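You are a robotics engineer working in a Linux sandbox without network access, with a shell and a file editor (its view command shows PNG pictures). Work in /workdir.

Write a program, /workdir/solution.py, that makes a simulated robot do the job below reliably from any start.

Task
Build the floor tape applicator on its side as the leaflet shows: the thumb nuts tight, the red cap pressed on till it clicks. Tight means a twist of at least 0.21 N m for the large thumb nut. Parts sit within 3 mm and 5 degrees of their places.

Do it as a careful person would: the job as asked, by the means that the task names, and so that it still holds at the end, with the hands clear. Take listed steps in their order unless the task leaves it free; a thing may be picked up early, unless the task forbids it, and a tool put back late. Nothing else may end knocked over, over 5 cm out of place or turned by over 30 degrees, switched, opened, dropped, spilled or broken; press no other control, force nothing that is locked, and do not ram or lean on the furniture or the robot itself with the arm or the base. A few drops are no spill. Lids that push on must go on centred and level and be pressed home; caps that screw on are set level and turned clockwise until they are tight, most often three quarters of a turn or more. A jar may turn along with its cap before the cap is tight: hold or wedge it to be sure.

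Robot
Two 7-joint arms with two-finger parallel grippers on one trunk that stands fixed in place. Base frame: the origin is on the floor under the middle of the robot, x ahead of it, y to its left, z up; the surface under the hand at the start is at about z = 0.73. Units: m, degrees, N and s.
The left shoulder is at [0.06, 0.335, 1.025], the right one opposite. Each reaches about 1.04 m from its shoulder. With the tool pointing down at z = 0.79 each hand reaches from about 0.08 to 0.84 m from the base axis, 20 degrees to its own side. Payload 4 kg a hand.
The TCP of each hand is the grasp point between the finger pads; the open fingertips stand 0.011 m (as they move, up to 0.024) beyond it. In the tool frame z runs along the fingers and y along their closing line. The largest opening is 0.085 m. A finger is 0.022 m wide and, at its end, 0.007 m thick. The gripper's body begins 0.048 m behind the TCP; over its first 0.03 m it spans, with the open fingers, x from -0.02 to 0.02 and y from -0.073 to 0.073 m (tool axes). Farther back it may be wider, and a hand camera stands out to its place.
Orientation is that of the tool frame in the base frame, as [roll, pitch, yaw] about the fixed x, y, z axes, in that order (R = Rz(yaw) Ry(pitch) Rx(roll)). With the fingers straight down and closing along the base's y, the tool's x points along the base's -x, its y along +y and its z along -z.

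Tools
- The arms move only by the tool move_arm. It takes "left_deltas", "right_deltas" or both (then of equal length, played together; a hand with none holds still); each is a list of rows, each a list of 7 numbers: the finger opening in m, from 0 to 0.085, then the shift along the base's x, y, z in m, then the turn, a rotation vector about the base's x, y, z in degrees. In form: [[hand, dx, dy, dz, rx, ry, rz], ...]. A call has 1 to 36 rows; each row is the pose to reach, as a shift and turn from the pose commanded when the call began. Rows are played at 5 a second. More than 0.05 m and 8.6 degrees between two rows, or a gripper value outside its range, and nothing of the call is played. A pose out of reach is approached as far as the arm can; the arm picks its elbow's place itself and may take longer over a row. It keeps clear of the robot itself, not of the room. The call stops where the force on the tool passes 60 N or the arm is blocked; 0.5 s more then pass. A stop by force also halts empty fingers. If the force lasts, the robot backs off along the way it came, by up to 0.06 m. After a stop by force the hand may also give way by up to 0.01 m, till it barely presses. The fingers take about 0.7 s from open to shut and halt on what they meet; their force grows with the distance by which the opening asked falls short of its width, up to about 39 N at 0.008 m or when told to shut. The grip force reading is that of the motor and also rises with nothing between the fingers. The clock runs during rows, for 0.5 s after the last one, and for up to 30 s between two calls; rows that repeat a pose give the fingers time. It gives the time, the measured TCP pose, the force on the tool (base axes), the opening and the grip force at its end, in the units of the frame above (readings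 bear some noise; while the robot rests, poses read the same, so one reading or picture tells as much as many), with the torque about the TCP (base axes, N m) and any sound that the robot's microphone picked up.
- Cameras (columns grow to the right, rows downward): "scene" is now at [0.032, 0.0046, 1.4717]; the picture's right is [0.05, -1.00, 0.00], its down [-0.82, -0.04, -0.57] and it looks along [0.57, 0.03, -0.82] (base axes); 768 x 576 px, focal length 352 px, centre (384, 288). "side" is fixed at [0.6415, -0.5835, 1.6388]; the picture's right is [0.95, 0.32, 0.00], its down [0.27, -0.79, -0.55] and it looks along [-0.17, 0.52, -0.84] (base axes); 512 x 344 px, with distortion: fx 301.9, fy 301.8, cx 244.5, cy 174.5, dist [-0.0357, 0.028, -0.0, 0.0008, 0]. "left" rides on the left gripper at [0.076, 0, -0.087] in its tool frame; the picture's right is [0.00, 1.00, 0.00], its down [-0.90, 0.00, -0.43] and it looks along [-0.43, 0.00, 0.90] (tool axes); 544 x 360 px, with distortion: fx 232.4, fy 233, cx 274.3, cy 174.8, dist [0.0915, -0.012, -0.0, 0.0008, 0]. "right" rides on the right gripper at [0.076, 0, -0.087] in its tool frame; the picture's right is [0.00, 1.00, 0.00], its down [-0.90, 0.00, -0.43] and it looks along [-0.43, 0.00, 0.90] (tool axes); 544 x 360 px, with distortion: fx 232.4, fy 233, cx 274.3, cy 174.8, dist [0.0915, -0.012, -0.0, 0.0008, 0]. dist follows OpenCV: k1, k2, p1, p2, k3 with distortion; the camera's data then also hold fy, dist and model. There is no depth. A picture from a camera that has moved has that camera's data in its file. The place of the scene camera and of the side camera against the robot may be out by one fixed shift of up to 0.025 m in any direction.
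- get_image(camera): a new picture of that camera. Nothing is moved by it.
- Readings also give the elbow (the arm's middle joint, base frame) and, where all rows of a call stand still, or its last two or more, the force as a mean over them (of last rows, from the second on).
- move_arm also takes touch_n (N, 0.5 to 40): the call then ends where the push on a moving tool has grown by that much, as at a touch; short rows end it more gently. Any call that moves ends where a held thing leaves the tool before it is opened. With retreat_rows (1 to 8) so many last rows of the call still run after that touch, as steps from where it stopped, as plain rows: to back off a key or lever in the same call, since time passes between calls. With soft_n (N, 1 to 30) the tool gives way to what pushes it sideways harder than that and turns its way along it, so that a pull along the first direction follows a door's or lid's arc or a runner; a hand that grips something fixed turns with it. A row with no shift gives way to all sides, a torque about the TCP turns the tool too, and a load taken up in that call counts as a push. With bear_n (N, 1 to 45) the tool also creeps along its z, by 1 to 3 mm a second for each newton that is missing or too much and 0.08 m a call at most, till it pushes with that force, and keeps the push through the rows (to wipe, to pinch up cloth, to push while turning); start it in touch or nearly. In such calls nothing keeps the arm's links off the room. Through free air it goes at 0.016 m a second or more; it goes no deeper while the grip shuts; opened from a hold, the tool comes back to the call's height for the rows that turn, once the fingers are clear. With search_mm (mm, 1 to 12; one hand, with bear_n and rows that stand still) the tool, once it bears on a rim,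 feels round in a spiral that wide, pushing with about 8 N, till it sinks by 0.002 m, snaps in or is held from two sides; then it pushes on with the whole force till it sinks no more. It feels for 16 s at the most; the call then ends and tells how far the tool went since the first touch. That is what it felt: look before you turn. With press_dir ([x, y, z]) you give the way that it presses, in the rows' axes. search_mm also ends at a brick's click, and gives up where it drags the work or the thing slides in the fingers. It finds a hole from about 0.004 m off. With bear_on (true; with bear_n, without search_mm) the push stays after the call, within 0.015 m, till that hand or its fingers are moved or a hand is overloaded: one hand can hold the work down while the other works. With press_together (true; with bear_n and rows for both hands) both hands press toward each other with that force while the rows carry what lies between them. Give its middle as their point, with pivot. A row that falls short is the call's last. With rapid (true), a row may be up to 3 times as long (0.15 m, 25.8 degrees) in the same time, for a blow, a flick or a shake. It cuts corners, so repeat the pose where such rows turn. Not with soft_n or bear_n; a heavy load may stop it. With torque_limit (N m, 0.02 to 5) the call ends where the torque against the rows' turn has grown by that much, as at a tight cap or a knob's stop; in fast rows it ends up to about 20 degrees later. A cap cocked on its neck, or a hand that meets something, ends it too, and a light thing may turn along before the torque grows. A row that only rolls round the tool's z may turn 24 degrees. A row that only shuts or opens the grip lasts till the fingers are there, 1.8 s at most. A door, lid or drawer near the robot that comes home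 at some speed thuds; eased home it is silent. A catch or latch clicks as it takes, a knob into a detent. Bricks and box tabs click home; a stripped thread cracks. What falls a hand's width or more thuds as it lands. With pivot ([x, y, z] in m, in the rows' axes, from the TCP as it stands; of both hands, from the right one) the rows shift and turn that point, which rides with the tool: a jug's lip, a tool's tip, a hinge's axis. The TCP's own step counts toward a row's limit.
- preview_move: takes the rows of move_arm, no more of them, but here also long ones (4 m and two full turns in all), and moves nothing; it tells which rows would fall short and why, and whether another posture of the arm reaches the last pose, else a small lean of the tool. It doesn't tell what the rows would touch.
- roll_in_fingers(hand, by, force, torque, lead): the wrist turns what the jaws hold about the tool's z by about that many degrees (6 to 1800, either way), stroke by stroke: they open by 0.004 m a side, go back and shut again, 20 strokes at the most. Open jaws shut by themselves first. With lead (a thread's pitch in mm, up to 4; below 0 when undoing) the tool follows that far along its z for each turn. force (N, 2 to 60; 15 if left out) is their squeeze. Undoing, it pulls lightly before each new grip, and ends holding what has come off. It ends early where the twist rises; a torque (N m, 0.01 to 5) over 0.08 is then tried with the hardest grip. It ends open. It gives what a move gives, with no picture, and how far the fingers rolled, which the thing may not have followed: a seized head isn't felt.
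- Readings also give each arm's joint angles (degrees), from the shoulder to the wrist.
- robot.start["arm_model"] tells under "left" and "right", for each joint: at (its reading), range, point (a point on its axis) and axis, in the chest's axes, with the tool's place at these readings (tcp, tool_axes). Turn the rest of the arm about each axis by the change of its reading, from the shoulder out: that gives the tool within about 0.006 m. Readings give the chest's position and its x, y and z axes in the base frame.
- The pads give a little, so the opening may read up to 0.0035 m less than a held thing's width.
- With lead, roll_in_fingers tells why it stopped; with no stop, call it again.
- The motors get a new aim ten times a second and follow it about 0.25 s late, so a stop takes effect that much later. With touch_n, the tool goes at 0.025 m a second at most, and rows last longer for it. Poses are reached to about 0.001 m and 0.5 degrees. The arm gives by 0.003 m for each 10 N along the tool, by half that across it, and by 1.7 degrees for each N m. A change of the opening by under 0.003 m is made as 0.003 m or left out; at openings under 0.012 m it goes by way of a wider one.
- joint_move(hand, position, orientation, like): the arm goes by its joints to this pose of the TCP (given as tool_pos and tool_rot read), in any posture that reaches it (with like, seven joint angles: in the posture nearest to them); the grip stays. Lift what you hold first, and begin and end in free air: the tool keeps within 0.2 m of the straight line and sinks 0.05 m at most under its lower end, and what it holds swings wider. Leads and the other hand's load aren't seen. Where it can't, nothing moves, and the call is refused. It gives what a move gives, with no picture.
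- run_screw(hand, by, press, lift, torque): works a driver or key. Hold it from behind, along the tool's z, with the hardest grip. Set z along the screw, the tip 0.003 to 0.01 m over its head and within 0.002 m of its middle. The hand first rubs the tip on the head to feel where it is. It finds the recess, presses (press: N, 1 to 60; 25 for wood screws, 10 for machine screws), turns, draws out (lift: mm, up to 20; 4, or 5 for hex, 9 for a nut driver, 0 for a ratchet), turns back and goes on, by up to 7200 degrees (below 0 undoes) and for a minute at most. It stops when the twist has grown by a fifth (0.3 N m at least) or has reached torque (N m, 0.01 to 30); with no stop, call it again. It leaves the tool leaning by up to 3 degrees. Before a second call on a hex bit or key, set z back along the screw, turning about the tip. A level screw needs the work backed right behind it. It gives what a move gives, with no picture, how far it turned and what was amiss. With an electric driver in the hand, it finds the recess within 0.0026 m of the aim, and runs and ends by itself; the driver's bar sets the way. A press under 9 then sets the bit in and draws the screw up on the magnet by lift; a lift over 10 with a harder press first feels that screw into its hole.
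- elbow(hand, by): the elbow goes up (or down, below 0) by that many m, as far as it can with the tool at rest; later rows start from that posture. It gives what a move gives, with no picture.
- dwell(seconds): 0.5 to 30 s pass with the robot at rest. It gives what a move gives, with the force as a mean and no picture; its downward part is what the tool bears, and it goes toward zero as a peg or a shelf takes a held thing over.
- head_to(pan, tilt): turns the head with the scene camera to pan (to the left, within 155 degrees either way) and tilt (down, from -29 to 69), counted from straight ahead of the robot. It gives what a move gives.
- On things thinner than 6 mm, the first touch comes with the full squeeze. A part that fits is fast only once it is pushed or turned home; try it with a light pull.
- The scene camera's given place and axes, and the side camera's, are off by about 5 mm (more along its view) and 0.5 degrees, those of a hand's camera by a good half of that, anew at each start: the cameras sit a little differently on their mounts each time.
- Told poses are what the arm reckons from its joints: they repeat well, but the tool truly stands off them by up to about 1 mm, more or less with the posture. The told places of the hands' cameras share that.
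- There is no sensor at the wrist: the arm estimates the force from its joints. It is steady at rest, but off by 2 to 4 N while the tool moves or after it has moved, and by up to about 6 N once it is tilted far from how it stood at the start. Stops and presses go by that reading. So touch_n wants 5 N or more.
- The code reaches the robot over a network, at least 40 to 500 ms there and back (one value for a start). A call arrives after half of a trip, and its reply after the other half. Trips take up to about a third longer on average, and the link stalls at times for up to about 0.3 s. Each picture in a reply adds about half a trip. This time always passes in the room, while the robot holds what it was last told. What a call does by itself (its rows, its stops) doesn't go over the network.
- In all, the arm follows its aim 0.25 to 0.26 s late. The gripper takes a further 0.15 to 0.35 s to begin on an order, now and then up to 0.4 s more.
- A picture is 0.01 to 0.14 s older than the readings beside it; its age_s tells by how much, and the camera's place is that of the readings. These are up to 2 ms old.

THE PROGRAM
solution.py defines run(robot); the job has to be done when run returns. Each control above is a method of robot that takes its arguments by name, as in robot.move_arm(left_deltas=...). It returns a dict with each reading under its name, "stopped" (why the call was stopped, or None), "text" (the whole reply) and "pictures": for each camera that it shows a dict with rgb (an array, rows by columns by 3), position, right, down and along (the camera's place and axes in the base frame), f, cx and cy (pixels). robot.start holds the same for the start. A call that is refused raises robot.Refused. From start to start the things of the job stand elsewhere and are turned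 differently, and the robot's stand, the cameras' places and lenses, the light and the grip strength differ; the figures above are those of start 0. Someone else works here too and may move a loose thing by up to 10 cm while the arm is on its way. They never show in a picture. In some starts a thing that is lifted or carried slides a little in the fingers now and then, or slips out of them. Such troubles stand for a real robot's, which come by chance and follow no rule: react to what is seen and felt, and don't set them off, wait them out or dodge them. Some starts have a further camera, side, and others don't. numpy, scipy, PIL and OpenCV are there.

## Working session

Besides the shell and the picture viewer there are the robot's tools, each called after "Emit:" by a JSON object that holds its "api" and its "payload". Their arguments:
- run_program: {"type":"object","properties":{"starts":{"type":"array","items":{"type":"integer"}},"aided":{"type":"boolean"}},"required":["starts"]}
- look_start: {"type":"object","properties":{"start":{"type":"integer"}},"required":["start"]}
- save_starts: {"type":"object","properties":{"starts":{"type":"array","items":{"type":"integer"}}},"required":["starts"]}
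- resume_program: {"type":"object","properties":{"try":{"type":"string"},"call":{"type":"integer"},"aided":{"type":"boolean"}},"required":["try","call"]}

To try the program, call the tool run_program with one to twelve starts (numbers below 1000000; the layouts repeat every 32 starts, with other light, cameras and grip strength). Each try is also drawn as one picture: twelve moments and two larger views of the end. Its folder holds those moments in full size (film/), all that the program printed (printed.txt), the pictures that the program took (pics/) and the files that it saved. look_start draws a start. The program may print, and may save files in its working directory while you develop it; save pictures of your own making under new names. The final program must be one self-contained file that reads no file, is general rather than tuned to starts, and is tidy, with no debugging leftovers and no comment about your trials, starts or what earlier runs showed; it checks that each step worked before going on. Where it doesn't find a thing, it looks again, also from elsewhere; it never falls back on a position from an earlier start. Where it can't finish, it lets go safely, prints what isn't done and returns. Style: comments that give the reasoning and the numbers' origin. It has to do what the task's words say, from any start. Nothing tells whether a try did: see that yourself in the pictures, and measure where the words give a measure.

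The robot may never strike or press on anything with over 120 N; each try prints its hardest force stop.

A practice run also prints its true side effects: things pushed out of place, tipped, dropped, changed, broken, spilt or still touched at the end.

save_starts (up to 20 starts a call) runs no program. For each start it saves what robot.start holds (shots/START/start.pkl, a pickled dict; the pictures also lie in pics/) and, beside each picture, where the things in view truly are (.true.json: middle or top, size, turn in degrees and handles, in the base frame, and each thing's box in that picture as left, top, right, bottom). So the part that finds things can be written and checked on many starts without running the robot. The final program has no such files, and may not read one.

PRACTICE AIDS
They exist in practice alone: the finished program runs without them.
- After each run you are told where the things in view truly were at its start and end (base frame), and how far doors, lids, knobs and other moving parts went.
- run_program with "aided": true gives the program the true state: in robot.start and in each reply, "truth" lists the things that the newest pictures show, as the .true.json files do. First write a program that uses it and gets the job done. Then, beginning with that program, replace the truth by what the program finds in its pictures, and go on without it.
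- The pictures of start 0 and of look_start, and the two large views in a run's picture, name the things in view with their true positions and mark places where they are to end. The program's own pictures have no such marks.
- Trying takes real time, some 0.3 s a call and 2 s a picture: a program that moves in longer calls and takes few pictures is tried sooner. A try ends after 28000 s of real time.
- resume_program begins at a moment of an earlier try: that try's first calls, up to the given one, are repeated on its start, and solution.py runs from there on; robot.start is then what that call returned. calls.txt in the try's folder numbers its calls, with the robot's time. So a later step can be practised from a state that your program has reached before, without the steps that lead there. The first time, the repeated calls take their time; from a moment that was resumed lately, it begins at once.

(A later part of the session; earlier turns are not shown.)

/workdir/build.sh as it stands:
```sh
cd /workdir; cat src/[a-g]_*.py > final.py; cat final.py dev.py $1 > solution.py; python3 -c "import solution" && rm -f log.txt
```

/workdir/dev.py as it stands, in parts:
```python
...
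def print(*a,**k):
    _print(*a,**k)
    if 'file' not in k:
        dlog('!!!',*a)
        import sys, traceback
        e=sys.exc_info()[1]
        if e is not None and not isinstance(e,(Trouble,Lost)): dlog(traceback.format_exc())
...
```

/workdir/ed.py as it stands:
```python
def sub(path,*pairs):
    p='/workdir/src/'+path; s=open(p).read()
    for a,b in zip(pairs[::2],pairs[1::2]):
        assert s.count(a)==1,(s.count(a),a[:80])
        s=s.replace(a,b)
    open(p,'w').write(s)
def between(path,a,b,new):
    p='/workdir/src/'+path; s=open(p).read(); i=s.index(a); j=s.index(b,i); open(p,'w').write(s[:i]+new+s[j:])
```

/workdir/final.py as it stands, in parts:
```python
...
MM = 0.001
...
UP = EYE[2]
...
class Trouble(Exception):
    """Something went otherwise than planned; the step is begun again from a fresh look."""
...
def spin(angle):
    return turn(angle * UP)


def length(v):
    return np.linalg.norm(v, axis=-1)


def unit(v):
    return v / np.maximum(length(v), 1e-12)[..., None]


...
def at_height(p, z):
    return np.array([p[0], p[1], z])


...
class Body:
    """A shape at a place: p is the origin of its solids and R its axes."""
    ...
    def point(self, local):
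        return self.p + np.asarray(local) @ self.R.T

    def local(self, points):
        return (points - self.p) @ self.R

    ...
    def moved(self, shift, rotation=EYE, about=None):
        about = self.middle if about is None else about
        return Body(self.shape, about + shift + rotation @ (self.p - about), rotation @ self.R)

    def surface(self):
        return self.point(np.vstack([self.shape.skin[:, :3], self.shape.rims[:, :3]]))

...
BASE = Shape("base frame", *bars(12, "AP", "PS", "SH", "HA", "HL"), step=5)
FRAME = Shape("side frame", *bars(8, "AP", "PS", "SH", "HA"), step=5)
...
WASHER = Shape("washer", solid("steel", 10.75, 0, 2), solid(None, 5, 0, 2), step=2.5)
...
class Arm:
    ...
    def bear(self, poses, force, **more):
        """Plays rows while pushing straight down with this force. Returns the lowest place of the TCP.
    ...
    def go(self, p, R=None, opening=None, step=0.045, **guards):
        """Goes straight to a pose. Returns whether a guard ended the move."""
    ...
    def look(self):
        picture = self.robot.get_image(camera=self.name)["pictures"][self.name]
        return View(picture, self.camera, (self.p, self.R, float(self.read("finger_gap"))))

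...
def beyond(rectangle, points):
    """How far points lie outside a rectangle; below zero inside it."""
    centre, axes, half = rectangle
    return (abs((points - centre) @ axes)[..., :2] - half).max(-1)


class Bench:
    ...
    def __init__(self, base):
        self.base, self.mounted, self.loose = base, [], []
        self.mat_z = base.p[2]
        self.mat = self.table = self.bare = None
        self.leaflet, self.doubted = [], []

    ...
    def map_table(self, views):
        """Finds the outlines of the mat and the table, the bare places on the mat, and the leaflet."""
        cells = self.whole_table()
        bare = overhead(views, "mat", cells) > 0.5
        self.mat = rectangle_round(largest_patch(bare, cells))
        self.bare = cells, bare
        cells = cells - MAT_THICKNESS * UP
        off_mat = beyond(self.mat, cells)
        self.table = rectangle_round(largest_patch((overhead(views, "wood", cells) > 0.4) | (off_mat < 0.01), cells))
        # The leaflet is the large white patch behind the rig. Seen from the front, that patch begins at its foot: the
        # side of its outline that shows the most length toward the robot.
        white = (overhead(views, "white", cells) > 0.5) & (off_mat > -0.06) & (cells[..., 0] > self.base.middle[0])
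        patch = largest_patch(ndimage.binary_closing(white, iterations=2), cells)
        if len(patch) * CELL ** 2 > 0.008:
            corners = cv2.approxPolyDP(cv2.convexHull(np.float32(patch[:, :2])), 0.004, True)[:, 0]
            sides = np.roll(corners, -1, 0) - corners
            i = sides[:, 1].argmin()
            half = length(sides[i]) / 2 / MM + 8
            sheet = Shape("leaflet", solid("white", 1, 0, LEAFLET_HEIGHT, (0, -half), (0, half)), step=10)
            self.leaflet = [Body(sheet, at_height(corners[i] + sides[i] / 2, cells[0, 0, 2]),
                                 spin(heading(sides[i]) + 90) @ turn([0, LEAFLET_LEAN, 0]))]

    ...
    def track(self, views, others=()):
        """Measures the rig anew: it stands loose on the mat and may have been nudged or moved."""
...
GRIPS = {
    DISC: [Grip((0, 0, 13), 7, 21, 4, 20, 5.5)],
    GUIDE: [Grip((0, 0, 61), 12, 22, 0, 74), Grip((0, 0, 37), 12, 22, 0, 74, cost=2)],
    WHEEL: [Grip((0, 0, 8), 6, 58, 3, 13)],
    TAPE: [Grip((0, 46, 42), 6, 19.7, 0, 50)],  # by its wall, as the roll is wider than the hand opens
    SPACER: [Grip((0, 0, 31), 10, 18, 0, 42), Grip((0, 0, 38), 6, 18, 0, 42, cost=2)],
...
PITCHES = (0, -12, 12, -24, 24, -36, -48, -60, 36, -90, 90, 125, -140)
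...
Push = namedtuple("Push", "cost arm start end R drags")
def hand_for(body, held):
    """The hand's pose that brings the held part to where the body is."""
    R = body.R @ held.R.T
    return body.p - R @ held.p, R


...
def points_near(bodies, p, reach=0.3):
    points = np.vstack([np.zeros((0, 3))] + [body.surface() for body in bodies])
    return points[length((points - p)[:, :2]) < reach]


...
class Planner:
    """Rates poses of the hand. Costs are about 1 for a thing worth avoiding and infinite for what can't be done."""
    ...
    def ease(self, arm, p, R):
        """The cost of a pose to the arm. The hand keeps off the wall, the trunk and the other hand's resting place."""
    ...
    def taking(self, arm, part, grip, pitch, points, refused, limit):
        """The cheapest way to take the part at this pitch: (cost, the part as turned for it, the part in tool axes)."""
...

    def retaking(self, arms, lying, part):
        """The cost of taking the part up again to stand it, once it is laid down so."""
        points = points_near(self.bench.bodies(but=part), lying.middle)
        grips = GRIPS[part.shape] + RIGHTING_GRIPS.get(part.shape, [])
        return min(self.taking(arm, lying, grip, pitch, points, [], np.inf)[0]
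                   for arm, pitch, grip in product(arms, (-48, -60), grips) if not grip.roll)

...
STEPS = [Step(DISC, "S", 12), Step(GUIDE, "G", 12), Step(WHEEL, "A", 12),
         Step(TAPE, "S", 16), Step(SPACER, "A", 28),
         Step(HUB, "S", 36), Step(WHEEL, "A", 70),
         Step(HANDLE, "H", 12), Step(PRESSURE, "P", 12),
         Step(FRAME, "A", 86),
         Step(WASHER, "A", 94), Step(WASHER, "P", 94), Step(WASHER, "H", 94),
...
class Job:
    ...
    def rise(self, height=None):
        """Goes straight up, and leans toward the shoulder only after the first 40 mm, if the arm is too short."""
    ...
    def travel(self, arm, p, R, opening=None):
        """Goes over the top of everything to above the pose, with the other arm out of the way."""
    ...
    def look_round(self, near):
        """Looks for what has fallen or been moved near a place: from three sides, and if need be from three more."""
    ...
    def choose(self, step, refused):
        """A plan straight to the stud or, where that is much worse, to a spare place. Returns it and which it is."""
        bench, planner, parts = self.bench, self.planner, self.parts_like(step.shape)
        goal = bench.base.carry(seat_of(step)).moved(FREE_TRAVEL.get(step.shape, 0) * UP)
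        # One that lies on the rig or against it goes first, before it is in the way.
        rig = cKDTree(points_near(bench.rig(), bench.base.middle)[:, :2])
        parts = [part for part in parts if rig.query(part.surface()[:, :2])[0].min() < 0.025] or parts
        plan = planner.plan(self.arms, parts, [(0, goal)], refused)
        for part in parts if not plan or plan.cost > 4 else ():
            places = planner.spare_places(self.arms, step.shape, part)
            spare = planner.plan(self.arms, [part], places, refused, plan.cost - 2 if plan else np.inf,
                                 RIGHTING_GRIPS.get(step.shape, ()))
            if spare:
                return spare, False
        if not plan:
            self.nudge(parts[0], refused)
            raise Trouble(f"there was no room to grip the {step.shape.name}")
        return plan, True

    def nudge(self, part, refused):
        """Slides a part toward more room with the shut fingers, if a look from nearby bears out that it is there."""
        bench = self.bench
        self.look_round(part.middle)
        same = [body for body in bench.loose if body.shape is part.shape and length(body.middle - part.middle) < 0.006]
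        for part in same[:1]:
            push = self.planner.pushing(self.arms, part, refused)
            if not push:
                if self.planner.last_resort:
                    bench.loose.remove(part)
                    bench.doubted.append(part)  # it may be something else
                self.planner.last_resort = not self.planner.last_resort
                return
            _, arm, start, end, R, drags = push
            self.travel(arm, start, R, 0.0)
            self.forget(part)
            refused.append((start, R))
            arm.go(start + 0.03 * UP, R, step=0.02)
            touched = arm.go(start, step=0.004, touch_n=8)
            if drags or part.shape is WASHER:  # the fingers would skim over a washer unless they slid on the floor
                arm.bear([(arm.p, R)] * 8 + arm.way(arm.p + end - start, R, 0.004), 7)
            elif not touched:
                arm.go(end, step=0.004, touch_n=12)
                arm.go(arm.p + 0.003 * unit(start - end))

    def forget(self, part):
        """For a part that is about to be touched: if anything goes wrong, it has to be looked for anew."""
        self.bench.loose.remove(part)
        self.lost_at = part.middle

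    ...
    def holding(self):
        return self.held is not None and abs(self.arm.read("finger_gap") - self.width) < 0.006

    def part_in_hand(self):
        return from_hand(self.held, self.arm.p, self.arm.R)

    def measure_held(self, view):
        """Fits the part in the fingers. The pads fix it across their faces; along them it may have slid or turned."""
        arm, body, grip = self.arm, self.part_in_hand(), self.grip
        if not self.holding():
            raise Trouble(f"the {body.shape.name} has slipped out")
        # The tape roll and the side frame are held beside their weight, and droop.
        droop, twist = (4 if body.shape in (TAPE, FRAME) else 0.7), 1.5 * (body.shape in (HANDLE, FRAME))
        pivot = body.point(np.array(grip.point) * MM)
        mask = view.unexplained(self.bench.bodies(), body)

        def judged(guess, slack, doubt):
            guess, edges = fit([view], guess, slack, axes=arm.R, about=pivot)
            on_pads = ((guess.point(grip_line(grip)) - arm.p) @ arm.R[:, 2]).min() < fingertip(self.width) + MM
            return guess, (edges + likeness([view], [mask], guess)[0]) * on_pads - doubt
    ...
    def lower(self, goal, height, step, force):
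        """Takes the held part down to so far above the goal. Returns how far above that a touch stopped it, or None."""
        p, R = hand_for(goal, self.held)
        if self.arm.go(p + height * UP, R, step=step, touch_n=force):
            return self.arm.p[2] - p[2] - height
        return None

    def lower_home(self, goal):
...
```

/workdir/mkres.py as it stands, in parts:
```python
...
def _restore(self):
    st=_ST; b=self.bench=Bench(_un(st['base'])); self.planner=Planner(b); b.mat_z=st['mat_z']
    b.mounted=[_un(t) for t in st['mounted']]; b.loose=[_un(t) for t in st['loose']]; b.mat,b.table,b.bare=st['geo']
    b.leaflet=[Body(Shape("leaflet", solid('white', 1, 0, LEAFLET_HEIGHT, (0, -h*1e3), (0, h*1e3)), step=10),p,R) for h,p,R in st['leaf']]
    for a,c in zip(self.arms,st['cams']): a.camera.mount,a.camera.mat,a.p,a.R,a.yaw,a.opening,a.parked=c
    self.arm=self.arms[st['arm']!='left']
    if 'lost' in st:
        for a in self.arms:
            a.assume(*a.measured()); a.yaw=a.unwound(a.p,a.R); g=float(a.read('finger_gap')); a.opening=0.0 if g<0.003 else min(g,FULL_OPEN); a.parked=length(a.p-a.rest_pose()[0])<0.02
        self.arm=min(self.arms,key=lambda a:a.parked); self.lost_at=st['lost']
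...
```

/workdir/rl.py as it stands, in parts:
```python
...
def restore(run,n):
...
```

```bash
cd /workdir; cat > x.py <<'EOF'
from ed import *
sub('f_plan.py','''    def retaking(self, arms, lying, part):''','''    def rig_shift(self, part):
        """The slide of the rig that takes it furthest from a part on the floor without crowding any other, if that
        gains 15 mm or more. The rig stays on the mat and within 45 mm of where it was found."""
        bench, own = self.bench, part.surface()[::3]
        rig = points_near(bench.rig(), bench.base.middle)
        others = points_near([body for body in bench.loose + bench.leaflet if body is not part], bench.base.middle)[::3]
        skin, plan = cKDTree(rig), cKDTree(rig[:, :2])

        def gaps(shift):
            return np.array([skin.query(points - shift, distance_upper_bound=enough)[0].min(initial=enough)
                             for points, enough in ((own, 0.005), (others, 0.03))])

        def room(shift):
            return plan.query((own - shift)[:, :2])[0].mean()

        shifts, least = [np.zeros(3)], gaps(0) - MM
        for angle in range(0, 360, 15) if own[:, 2].min() < bench.mat_z + 0.004 else ():
            for shift in np.arange(0.004, 0.09, 0.004)[:, None] * spin(angle)[:, 0]:
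                if (length((bench.base.middle + shift - bench.home)[:2]) > 0.045 or (gaps(shift) < least).any()
                        or beyond(bench.mat, bench.base.middle + shift) > -0.06):
                    break
                shifts.append(shift)
        best = max(shifts, key=room)
        return best if room(best) > room(0) + 0.015 else None

    def making_way(self, arms, part, refused):
        """For a part that lies too close to the rig: the best way to slide the rig off by a bar of its upper frame."""
        shift, best = self.rig_shift(part), Push(np.inf, *[None] * 5)
        bodies = self.bench.bodies()
        frame = [body for body in self.bench.rig() if body.shape in (BASE, FRAME)][-1]
        points = points_near(bodies, frame.middle)
        for arm, grip, pitch in product(arms, GRIPS[FRAME], PITCHES[:5]) if shift is not None else ():
            cost, body, held = self.taking(arm, frame, grip, pitch, points, refused, best.cost - grip.cost)
            if body:
                p, R = hand_for(body, held)
                push = Push(cost + grip.cost + abs(pitch) / 40 + self.ease(arm, p + shift, R), arm, p, p + shift, R, False)
                best = min(best, push, key=lambda push: push.cost)
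        return best if best.arm else None

    def retaking(self, arms, lying, part):''','''        bodies = self.bench.bodies()
        frame = [body for body in self.bench.rig() if body.shape in (BASE, FRAME)][-1]
        points = points_near(bodies, frame.middle)
''','''        frame = [body for body in self.bench.rig() if body.shape in (BASE, FRAME)][-1]
        points = points_near(self.bench.bodies(), frame.middle)
''','''                push = Push(cost + grip.cost + abs(pitch) / 40 + self.ease(arm, p + shift, R), arm, p, p + shift, R, False)
                best = min(best, push, key=lambda push: push.cost)
''','''                cost += grip.cost + abs(pitch) / 40 + self.ease(arm, p + shift, R)
                best = min(best, Push(cost, arm, p, p + shift, R, False), key=lambda push: push.cost)
''')
sub('e_bench.py','''        self.mat = self.table = self.bare = None
''','''        self.mat = self.table = self.bare = self.home = None
''','''        self.bare = cells, bare
''','''        self.bare, self.home = (cells, bare), self.base.middle
''')
between('g_job.py','    def nudge(self, part, refused):','    def forget(self, part):','''    def make_room(self, part, refused):
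        """For a part that can't be gripped, once a look from nearby bears out that it is there: slides it toward more
        room, or else the rig away from it. Failing both, the next plan may use up the margins."""
        bench, planner = self.bench, self.planner
        self.look_round(part.middle)
        same = [body for body in bench.loose if body.shape is part.shape and length(body.middle - part.middle) < 0.006]
        for part in same[:1]:
            for way, action in ((planner.pushing, self.slide_part), (planner.making_way, self.slide_rig)):
                push = way(self.arms, part, refused)
                if push:
                    refused.append((push.start, push.R))
                    action(part, push)
                    return
            if planner.last_resort:
                bench.loose.remove(part)
                bench.doubted.append(part)  # it may be something else
            planner.last_resort = not planner.last_resort

    def slide_part(self, part, push):
        _, arm, start, end, R, drags = push
        self.travel(arm, start, R, 0.0)
        self.forget(part)
        arm.go(start + 0.03 * UP, R, step=0.02)
        touched = arm.go(start, step=0.004, touch_n=8)
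        if drags or part.shape is WASHER:  # the fingers would skim over a washer unless they slid on the floor
            arm.bear([(arm.p, R)] * 8 + arm.way(arm.p + end - start, R, 0.004), 7)
        elif not touched:
            arm.go(end, step=0.004, touch_n=12)
            arm.go(arm.p + 0.003 * unit(start - end))

    def slide_rig(self, part, push):
        bench, (_, arm, start, end, R, _) = self.bench, push
        width = GRIPS[FRAME][0].width * MM
        self.travel(arm, start, R, width + 0.012)
        self.forget(part)
        if arm.go(start, R, step=0.005, touch_n=8):
            raise Trouble("a finger met something beside the frame")
        if width - 0.005 < arm.grip(0.0) < width + 0.003:
            arm.go(end, step=0.003, touch_n=25)  # it slides under 10 N
            bench.base = bench.base.moved(at_height(arm.p - start, 0))
        arm.grip(width + 0.012)
        self.rise()
        bench.track([arm.look()])

''')
sub('g_job.py','self.nudge(parts[0], refused)','self.make_room(parts[0], refused)',
'''        if self.arm.go(p + height * UP, R, step=step, touch_n=force):
            return self.arm.p[2] - p[2] - height
        return None
''','''        touched = self.arm.go(p + height * UP, R, step=step, touch_n=force)
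        self.check_hold()
        return self.arm.p[2] - p[2] - height if touched else None
''','''        if not self.holding():
            raise Trouble(f"the {body.shape.name} has slipped out")
''','''        self.check_hold()
''','''    def part_in_hand(self):''','''    def check_hold(self):
        if not self.holding():
            raise Trouble(f"the {self.held.shape.name} has slipped out")

    def part_in_hand(self):''')
EOF
python3 x.py; cat ed.py; grep -n "def forget" src/g_job.py; ./build.sh; cp final.py solution.py; awk 'length>120' final.py
cat > t65.py <<'EOF'
from rl import *
class R_: 
    start={f'{h}_{k}':v for h,s in(('left',1),('right',-1)) for k,v in (('tool_pos',[.3,.38*s,1]),('tool_rot',[180,0,-90*s]))}
for run,n in (('035_start25',10),('035_start22',14),('035_start22',4)):
  b=restore(run,n)[0]; b.home=b.base.middle; base=b.base; L=[x for x in b.loose]
  sh=STEPS[n].shape; L.remove([x for x in L if x.shape is sh][0])
  for u,v in ((-5,140),(117,160),(160,71),(30,52),(37,133),(81,171),(-48,0))[:7 if n==10 else 4]:
    b.base=base; w=Body(sh,b.base.point([u/1e3,v/1e3,0])); b.loose=L+[w]
    j=Job(R_); j.bench=b; pl=j.planner=Planner(b); j.make_room=lambda *a:None
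    t=time.time(); m=pl.making_way(j.arms,w,[]); t=time.time()-t; res=None
    if m:
        b.base=base.moved(m.end-m.start); res=min(pl.taking(a,w,GRIPS[sh][0]._replace(play=3),p,points_near(b.bodies(but=w),w.middle),[],np.inf)[0] for a in j.arms for p in PITCHES[:9])
    print(n,u,v,m and (m.arm.name,round(m.cost,1),np.round(base.local(m.start)*1e3),np.round((m.end-m.start)*1e3)),round(t,1),res,flush=True)
EOF
OMP_NUM_THREADS=1 timeout 400 python3 t65.py
```

```text
def sub(path,*pairs):
    p='/workdir/src/'+path; s=open(p).read()
    for a,b in zip(pairs[::2],pairs[1::2]):
        assert s.count(a)==1,(s.count(a),a[:80])
        s=s.replace(a,b)
    open(p,'w').write(s)
def between(path,a,b,new):
    p='/workdir/src/'+path; s=open(p).read(); i=s.index(a); j=s.index(b,i); open(p,'w').write(s[:i]+new+s[j:])
235:    def forget(self, part):
10 -5 140 ('left', np.float64(0.8), array([ 62.,  -1., 106.]), array([-38.,  22.,   0.])) 0.3 inf
10 117 160 ('left', np.float64(0.8), array([ 62.,  -1., 106.]), array([-43.,  11.,   0.])) 0.3 0.7930185957977425
10 160 71 ('left', np.float64(0.8), array([ 62.,  -1., 106.]), array([-11.,  43.,   0.])) 0.3 1.5021474770752694
10 30 52 None 0.0 None
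10 37 133 ('left', np.float64(0.8), array([ 62.,  -1., 106.]), array([-38., -22.,   0.])) 0.3 inf
10 81 171 ('left', np.float64(0.8), array([ 62.,  -1., 106.]), array([-43., -11.,   0.])) 0.3 0.377428407188556
10 -48 0 ('left', np.float64(0.8), array([ 62.,  -1., 106.]), array([  0., -44.,   0.])) 0.3 1.4421474770752694
14 -5 140 ('left', np.float64(0.8), array([ 62.,  -1., 106.]), array([-43.,  11.,   0.])) 0.4 0.27500000000000024
14 117 160 ('left', np.float64(0.8), array([ 62.,  -1., 106.]), array([-43.,  11.,   0.])) 0.3 0.045
14 160 71 ('left', np.float64(0.8), array([ 62.,  -1., 106.]), array([-11.,  43.,   0.])) 0.4 0.08762203789368711
14 30 52 None 0.0 None
4 -5 140 None 5.6 None
4 117 160 None 5.6 None
4 160 71 None 5.6 None
4 30 52 None 0.0 None
```

```bash
cd /workdir; sed -i 's/; b.mat,b.table,b.bare=st/; b.home=b.base.middle; b.mat,b.table,b.bare=st/' mkres.py; MID="387 718,-205 488,44" python3 mkres.py 036_start30 10 11; ./build.sh res.py; sed -i 's/bench.home)\[:2\]) > 0.045/bench.home)[:2]) > 0.075/' solution.py; grep -c "0.075 or" solution.py
```

```text
resume from call 387
1
```

Emit:
{"api": "resume_program", "payload": {"try": "036_start30", "call": 387, "aided": true}}

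```text
start 30: the program ran to its end; ended at 963 s after 84 calls; force stops 0; side effects: none; picture: runs/041_start30/film.png
truly, at the start (base frame, m): applicator wheel middle [0.706, 0.15, 0.748], turned 109.0 degrees; applicator wheel middle [0.703, 0.23, 0.748], turned -90.0 degrees; axle spacer middle [0.77, 0.17, 0.751], turned 71.0 degrees; pressure roller middle [0.522, -0.321, 0.777], turned 116.0 degrees; guide roller middle [0.434, -0.341, 0.777], turned 83.0 degrees; spool disc middle [0.623, -0.3, 0.75], turned -103.0 degrees; blue court tape roll middle [0.43, -0.453, 0.765], turned -71.0 degrees; spool hub middle [0.611, -0.419, 0.765], turned -1.0 degrees; applicator handle middle [0.623, 0.264, 0.777], turned -90.0 degrees; side frame middle [0.496, 0.245, 0.752], turned -90.0 degrees; steel washer middle [0.718, -0.095, 0.749], turned -90.0 degrees; steel washer middle [0.718, -0.15, 0.749], turned -90.0 degrees; steel washer middle [0.718, -0.205, 0.749], turned -90.0 degrees; large thumb nut middle [0.659, -0.098, 0.747], turned -38.0 degrees; large thumb nut middle [0.718, -0.338, 0.747], turned -90.0 degrees; large thumb nut middle [0.718, -0.401, 0.747], turned -90.0 degrees
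truly, at the end (base frame, m): applicator wheel middle [0.488, -0.063, 0.76], turned 112.0 degrees; applicator wheel middle [0.488, -0.064, 0.818], turned -89.0 degrees; axle spacer middle [0.488, -0.063, 0.789], turned 37.0 degrees; pressure roller middle [0.488, -0.243, 0.789], turned 103.0 degrees; guide roller middle [0.487, -0.168, 0.789], turned 24.0 degrees; blue court tape roll middle [0.585, -0.155, 0.781], turned -38.0 degrees; spool hub middle [0.585, -0.156, 0.801], turned 32.0 degrees; applicator handle middle [0.636, 0.002, 0.789], turned 48.0 degrees; side frame middle [0.537, -0.148, 0.83], turned -89.0 degrees; steel washer middle [0.487, -0.243, 0.835], turned -21.0 degrees; steel washer middle [0.487, -0.064, 0.835], turned -104.0 degrees; steel washer middle [0.488, 0.044, 0.741], turned 145.0 degrees; large thumb nut middle [0.659, -0.098, 0.747], turned -38.0 degrees; large thumb nut middle [0.718, -0.338, 0.747], turned -90.0 degrees; large thumb nut middle [0.718, -0.401, 0.747], turned -90.0 degrees; spool cap middle [0.745, -0.477, 0.749], turned 93.0 degrees
washer on A: there was no room to grip the washer
Stopped: dev stop. Not done: washer on P, washer on H, red cap on S, thumb nut on A, thumb nut on P, thumb nut on H
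```

```bash
cd /workdir; cp final.py solution.py; grep -v "look\|g 85.2" runs/041_start30/log.txt | sed 's/ Tz [^ ]*//; s/ J .* Ey [^ ]*//; s/  */ /g' | cut -c1-150 | head -60
```

```text
=== 10 washer A call 387 t784.4
 # track [490.7 1.7 739.9] -90.97 q0.72 (0.6s)
 # add_found ('washer', ('washer [488.2 42.8 741.9] ax[0.0, 0.0, 1.0]', 'err [ 0.2 -1.2 0.9] T180 y145.0')) (1.8s)
 # track [490.6 1.7 739.9] -90.95 q0.75 (0.6s)
 # pushing None (5.1s)
[410] t851.6 r move [488.4 -59.7 900. ] [180 0 88] F [-2.1 0.9 1.4] g 40.8 0.1 
[411] t854.6 r move [488.1 -60.3 845.7] [180 0 88] F [-2.2 0.6 3.4] g 40.8 0.1 {'touch_n': 8} 
[412] t856.5 r move [488.1 -60.1 846. ] [180 0 88] F [-2.3 0.5 3.7] g 28.0 19.0 
[413] t862.3 r move [ 487.5 -126.6 846.6] [180 0 89] F [-0.6 8.7 0.6] g 28.4 19.4 {'touch_n': 25} 
[414] t864.4 r move [ 487.4 -126.5 846.4] [180 0 89] F [-1.1 1.3 0.7] g 40.4 0.1 
[415] t866.0 r move [ 488.2 -132.4 900.5] [180 0 88] F [-3.2 2.2 -1. ] g 40.4 0.1 
 # track [487.5 -64.3 741. ] -88.76 q0.77 (0.2s)
!!! washer on A: there was no room to grip the washer
 # add_found ('washer', ('washer [488.1 42.7 741.9] ax[-0.0, 0.0, 1.0]', 'err [ 0.1 -1.3 0.9] T180 y145.0')) (1.8s)
 # choose washer [ 718.7 -149.7 749.9] ax[0.0, 0.0, 1.0] right pitch 0 d4 p6 cost 0.64 direct True err [0.7 0.3 0.9] T0 y-90.0 (0.8s)
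[425] t886.7 r move [ 717.8 -150.6 900.6] [180 0 -60] F [-2.4 1.7 0.6] g 51.2 0.1 
 # choose washer [ 718.4 -150.2 749.9] ax[0.0, 0.0, 1.0] right pitch 0 d4 p6 cost 0.62 direct True err [ 0.4 -0.2 0.9] T0 y-90.0 (0.8s)
[427] t890.3 r move [ 718.7 -149.5 900.9] [-180 0 -45] F [-0.4 1. 0.1] g 51.2 0.1 
[428] t891.7 r move [ 718.5 -149.5 900.1] [-180 0 -45] F [-0.7 1.1 0.1] g 33.2 0.1 
[429] t893.9 r move [ 718.1 -149.6 787. ] [-180 0 -45] F [-2.6 1.3 1.2] g 33.2 0.1 
[431] t895.6 r move [ 718.1 -149.4 779. ] [-180 0 -45] F [-2.6 1.2 0.7] g 33.2 0.0 
[432] t897.0 r move [ 718.1 -148.8 770.4] [-180 0 -45] F [-1.3 1.9 1.1] g 33.2 0.0 {'touch_n': 8} 
[433] t898.7 r move [ 718.2 -149. 770.4] [-180 0 -45] F [-1.4 1.7 0.9] g 22.0 20.1 
[434] t900.3 r move [ 718.6 -148.7 782.3] [-180 0 -45] F [-2.2 2.6 -1.2] g 22.0 19.6 
 # take held [ 0. 0. 21.3] ax[0.0, 0.0, -1.0] (0.1s)
[435] t902.4 r move [ 718. -149.5 900.3] [-180 0 -45] F [-1.8 2.5 -1.2] g 22.0 20.1 
[436] t904.9 r move [487.4 -63.8 900.2] [-180 0 -58] F [-0.7 2.8 -0.2] g 22.0 20.2 
 # measure_held slid[-0. -1. 1.] q1.59 [ 0.7 -0.6 21.3] ax[-0.0, 0.0, -1.0] err [ 0.3 -0.6 0.8] T0 y-104.0 (0.1s)
 # track [487.7 -63.9 740.3] -88.84 q0.83 (0.2s)
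[438] t907.6 r move [487.6 -63. 879.7] [-180 0 -58] F [-1. 0.9 1.3] g 22.0 20.0 
 # measure_held slid[-0. -1. 1.] q1.78 [ 0.1 -1. 21.3] ax[-0.003, -0.0, -1.0] err [-0.2 -0.2 1.3] T0 y-104.0 (0.1s)
 # track [487.9 -63.8 740.3] -88.86 q0.75 (0.2s)
[440] t909.6 r move [487.1 -63.7 876.6] [-180 0 -58] F [-1.9 0.4 0.9] g 22.0 20.2 
[441] t912.7 r move [487.3 -63.5 866.5] [-180 0 -58] F [-2.1 0.9 1.4] g 22.0 19.3 {'touch_n': 7} 
[442] t913.8 r move [487.3 -63.4 864.5] [-180 0 -58] F [-1.4 1.3 1.1] g 22.0 20.0 {'touch_n': 10} 
[443] t915.6 r move [487.2 -63.5 860.3] [-180 0 -58] F [-1.2 2.1 2. ] g 22.0 19.8 {'touch_n': 6} 
 # measure_held slid[ 0. -1. 1.] q1.41 [-0.6 -1. 21.3] ax[-0.0, -0.0, -1.0] err [-0.5 0.8 0.8] T0 y-104.0 (0.2s)
[445] t918.0 r move [487.2 -63.5 860.4] [-180 0 -58] F [-1.3 1.9 2. ] g 29.2 0.1 
[446] t919.6 r move [487.7 -63.7 900.4] [-180 0 -58] F [-2.3 1.4 -1.6] g 29.2 0.1 
 # track [487.8 -64.1 740.2] -88.84 q0.84 (0.2s)
 # on_stud 1.49 (0.1s)
=== 11 washer P call 447 t919.6
 # choose washer [718.4 -95.3 749.9] ax[0.0, 0.0, 1.0] right pitch -12 d4 p6 cost 0.74 direct True err [ 0.4 -0.3 0.9] T0 y-90.0 (0.6s)
[448] t923.3 r move [715.4 -93. 902.1] [180 -12 -30] F [-1.3 3.5 0.1] g 51.2 0.1 
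 # choose washer [718.2 -95.2 749.9] ax[0.0, 0.0, 1.0] right pitch -12 d4 p6 cost 0.68 direct True err [ 0.2 -0.2 0.9] T0 y-90.0 (0.6s)
[450] t926.1 r move [715. -93. 902.3] [-180 -12 -30] F [-0.5 2.5 0.3] g 33.2 0.0 
[451] t928.1 r move [714.9 -92.8 788.8] [-180 -12 -30] F [-3.4 0.9 -0.3] g 33.2 0.2 
[453] t929.8 r move [715.1 -91.4 781.4] [-180 -12 -30] F [-2. 0.9 3.1] g 33.2 0.1 
[454] t931.2 r move [713.7 -92.8 769.4] [-180 -12 -30] F [-2.2 0.4 2.2] g 33.2 0.0 {'touch_n': 8} 
[455] t932.9 r move [714.6 -93.4 769.2] [-180 -12 -30] F [0.6 1.3 1.8] g 20.4 19.8 
[456] t934.6 r move [713.6 -93.9 781.1] [-180 -12 -30] F [-2.5 1.4 -0.5] g 20.4 19.5 
 # take held [-0.2 0.1 21.3] ax[0.206, -0.002, -0.979] (0.1s)
[457] t936.9 r move [714.2 -93.1 902.7] [-180 -12 -30] F [-2.5 2.6 -0.2] g 20.4 20.0 
[458] t940.5 r move [ 484.3 -246.8 902. ] [-180 -12 46] F [ 0.1 4.4 -0.4] g 20.4 19.7 
 # measure_held slid[-1. 0. -0.] q1.58 [-1.8 -0.1 21.2] ax[0.209, -0.002, -0.978] err [-0.8 -0.2 -0.2] T1 y-21.0 (0.1s)
 # track [487.6 -63.8 740.7] -88.83 q0.83 (0.2s)
[460] t943.2 r move [ 485.8 -246.1 879.5] [-180 -12 46] F [-2.8 1.2 1.7] g 20.4 19.7 
 # measure_held slid[-1. -0. -0.] q1.65 [-2.3 0.1 21.2] ax[0.209, -0.001, -0.978] err [-0.9 -1.3 -0.4] T1 y-21.0 (0.1s)
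 # track [487.4 -63.6 740.9] -88.82 q0.80 (0.2s)
[462] t945.3 r move [ 485.7 -245. 877. ] [-180 -12 46] F [-3.2 1.2 1.4] g 20.4 19.7 
```

```bash
cd /workdir; ls; cmp final.py solution.py && echo same; wc -l final.py; grep -n "rig_shift" -A28 src/*.py | sed -n 1,110p
```

```text
ba0.py
build.sh
core1.py
dev.py
drop.py
ed.py
exp.py
exp1.py
exp2.py
exp3.py
exp4.py
exp5.py
exp6.py
exp7.py
final.py
final_036.py
k0.py
lc.sh
lg.sh
lib.py
lib0.py
lib_old.py
ll.sh
m.png
m1.png
m2.png
m3.png
mc_n.txt
mc_w.txt
meas.py
mkres.py
mont.py
nutlog.py
pics
pl.py
replay.py
res.py
res2.py
rl.py
runs
shots
solution.py
src
src_025
src_027
src_031
src_032
src_035
src_036
src_pre
start0
stop.py
t1.py
t10.py
t11.py
t12.py
t13.py
t14.py
t15.py
t16.py
t17.py
t17o.py
t18.py
t19.py
t2.py
t20.py
t21.py
t22.py
t23.py
t24.py
t25.py
t26.py
t27.py
t28.py
t29.py
t3.py
t30.py
t31.py
t32.py
t33.py
t34.py
t35.py
t36.py
t37.py
t38.py
t39.py
t4.py
t40.py
t41.py
t42.py
t43.py
t44.py
t45.py
t46.py
t47.py
t48.py
t49.py
t5.py
t50.py
t51.py
t52.py
t53.py
t54.py
t55.py
t56.py
t57.py
t6.py
t60.py
t61.py
t62.py
t63.py
t64.py
t65.py
tmp_e.py
tr.py
v
vis0.py
x.py
same
2169 final.py
src/f_plan.py:285:    def rig_shift(self, part):
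src/f_plan.py-286-        """The slide of the rig that takes it furthest from a part on the floor without crowding any other, if that
src/f_plan.py-287-        gains 15 mm or more. The rig stays on the mat and within 45 mm of where it was found."""
src/f_plan.py-288-        bench, own = self.bench, part.surface()[::3]
src/f_plan.py-289-        rig = points_near(bench.rig(), bench.base.middle)
src/f_plan.py-290-        others = points_near([body for body in bench.loose + bench.leaflet if body is not part], bench.base.middle)[::3]
src/f_plan.py-291-        skin, plan = cKDTree(rig), cKDTree(rig[:, :2])
src/f_plan.py-292-
src/f_plan.py-293-        def gaps(shift):
src/f_plan.py-294-            return np.array([skin.query(points - shift, distance_upper_bound=enough)[0].min(initial=enough)
src/f_plan.py-295-                             for points, enough in ((own, 0.005), (others, 0.03))])
src/f_plan.py-296-
src/f_plan.py-297-        def room(shift):
src/f_plan.py-298-            return plan.query((own - shift)[:, :2])[0].mean()
src/f_plan.py-299-
src/f_plan.py-300-        shifts, least = [np.zeros(3)], gaps(0) - MM
src/f_plan.py-301-        for angle in range(0, 360, 15) if own[:, 2].min() < bench.mat_z + 0.004 else ():
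src/f_plan.py-302-            for shift in np.arange(0.004, 0.09, 0.004)[:, None] * spin(angle)[:, 0]:
src/f_plan.py-303-                if (length((bench.base.middle + shift - bench.home)[:2]) > 0.045 or (gaps(shift) < least).any()
src/f_plan.py-304-                        or beyond(bench.mat, bench.base.middle + shift) > -0.06):
src/f_plan.py-305-                    break
src/f_plan.py-306-                shifts.append(shift)
src/f_plan.py-307-        best = max(shifts, key=room)
src/f_plan.py-308-        return best if room(best) > room(0) + 0.015 else None
src/f_plan.py-309-
src/f_plan.py-310-    def making_way(self, arms, part, refused):
src/f_plan.py-311-        """For a part that lies too close to the rig: the best way to slide the rig off by a bar of its upper frame."""
src/f_plan.py:312:        shift, best = self.rig_shift(part), Push(np.inf, *[None] * 5)
src/f_plan.py-313-        frame = [body for body in self.bench.rig() if body.shape in (BASE, FRAME)][-1]
src/f_plan.py-314-        points = points_near(self.bench.bodies(), frame.middle)
src/f_plan.py-315-        for arm, grip, pitch in product(arms, GRIPS[FRAME], PITCHES[:5]) if shift is not None else ():
src/f_plan.py-316-            cost, body, held = self.taking(arm, frame, grip, pitch, points, refused, best.cost - grip.cost)
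src/f_plan.py-317-            if body:
src/f_plan.py-318-                p, R = hand_for(body, held)
src/f_plan.py-319-                cost += grip.cost + abs(pitch) / 40 + self.ease(arm, p + shift, R)
src/f_plan.py-320-                best = min(best, Push(cost, arm, p, p + shift, R, False), key=lambda push: push.cost)
src/f_plan.py-321-        return best if best.arm else None
src/f_plan.py-322-
src/f_plan.py-323-    def retaking(self, arms, lying, part):
src/f_plan.py-324-        """The cost of taking the part up again to stand it, once it is laid down so."""
src/f_plan.py-325-        points = points_near(self.bench.bodies(but=part), lying.middle)
src/f_plan.py-326-        grips = GRIPS[part.shape] + RIGHTING_GRIPS.get(part.shape, [])
src/f_plan.py-327-        return min(self.taking(arm, lying, grip, pitch, points, [], np.inf)[0]
src/f_plan.py-328-                   for arm, pitch, grip in product(arms, (-48, -60), grips) if not grip.roll)
src/f_plan.py-329-
src/f_plan.py-330-    def spare_places(self, arms, shape, part=None):
src/f_plan.py-331-        """Goals on bare mat near the rig, where a part can be stood up or left for the other hand.
src/f_plan.py-332-
src/f_plan.py-333-        One that is on its head, or lies awkwardly, can be put there on its side first, with its top toward the robot.
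src/f_plan.py-334-        """
src/f_plan.py-335-        bench, (cells, bare) = self.bench, self.bench.bare
src/f_plan.py-336-
src/f_plan.py-337-        def index(points):
src/f_plan.py-338-            steps = np.round((points - cells[0, 0])[..., :2] / CELL).astype(int)
src/f_plan.py-339-            return tuple(np.moveaxis(np.clip(steps, 0, np.array(bare.shape) - 1), -1, 0))
src/f_plan.py-340-
```

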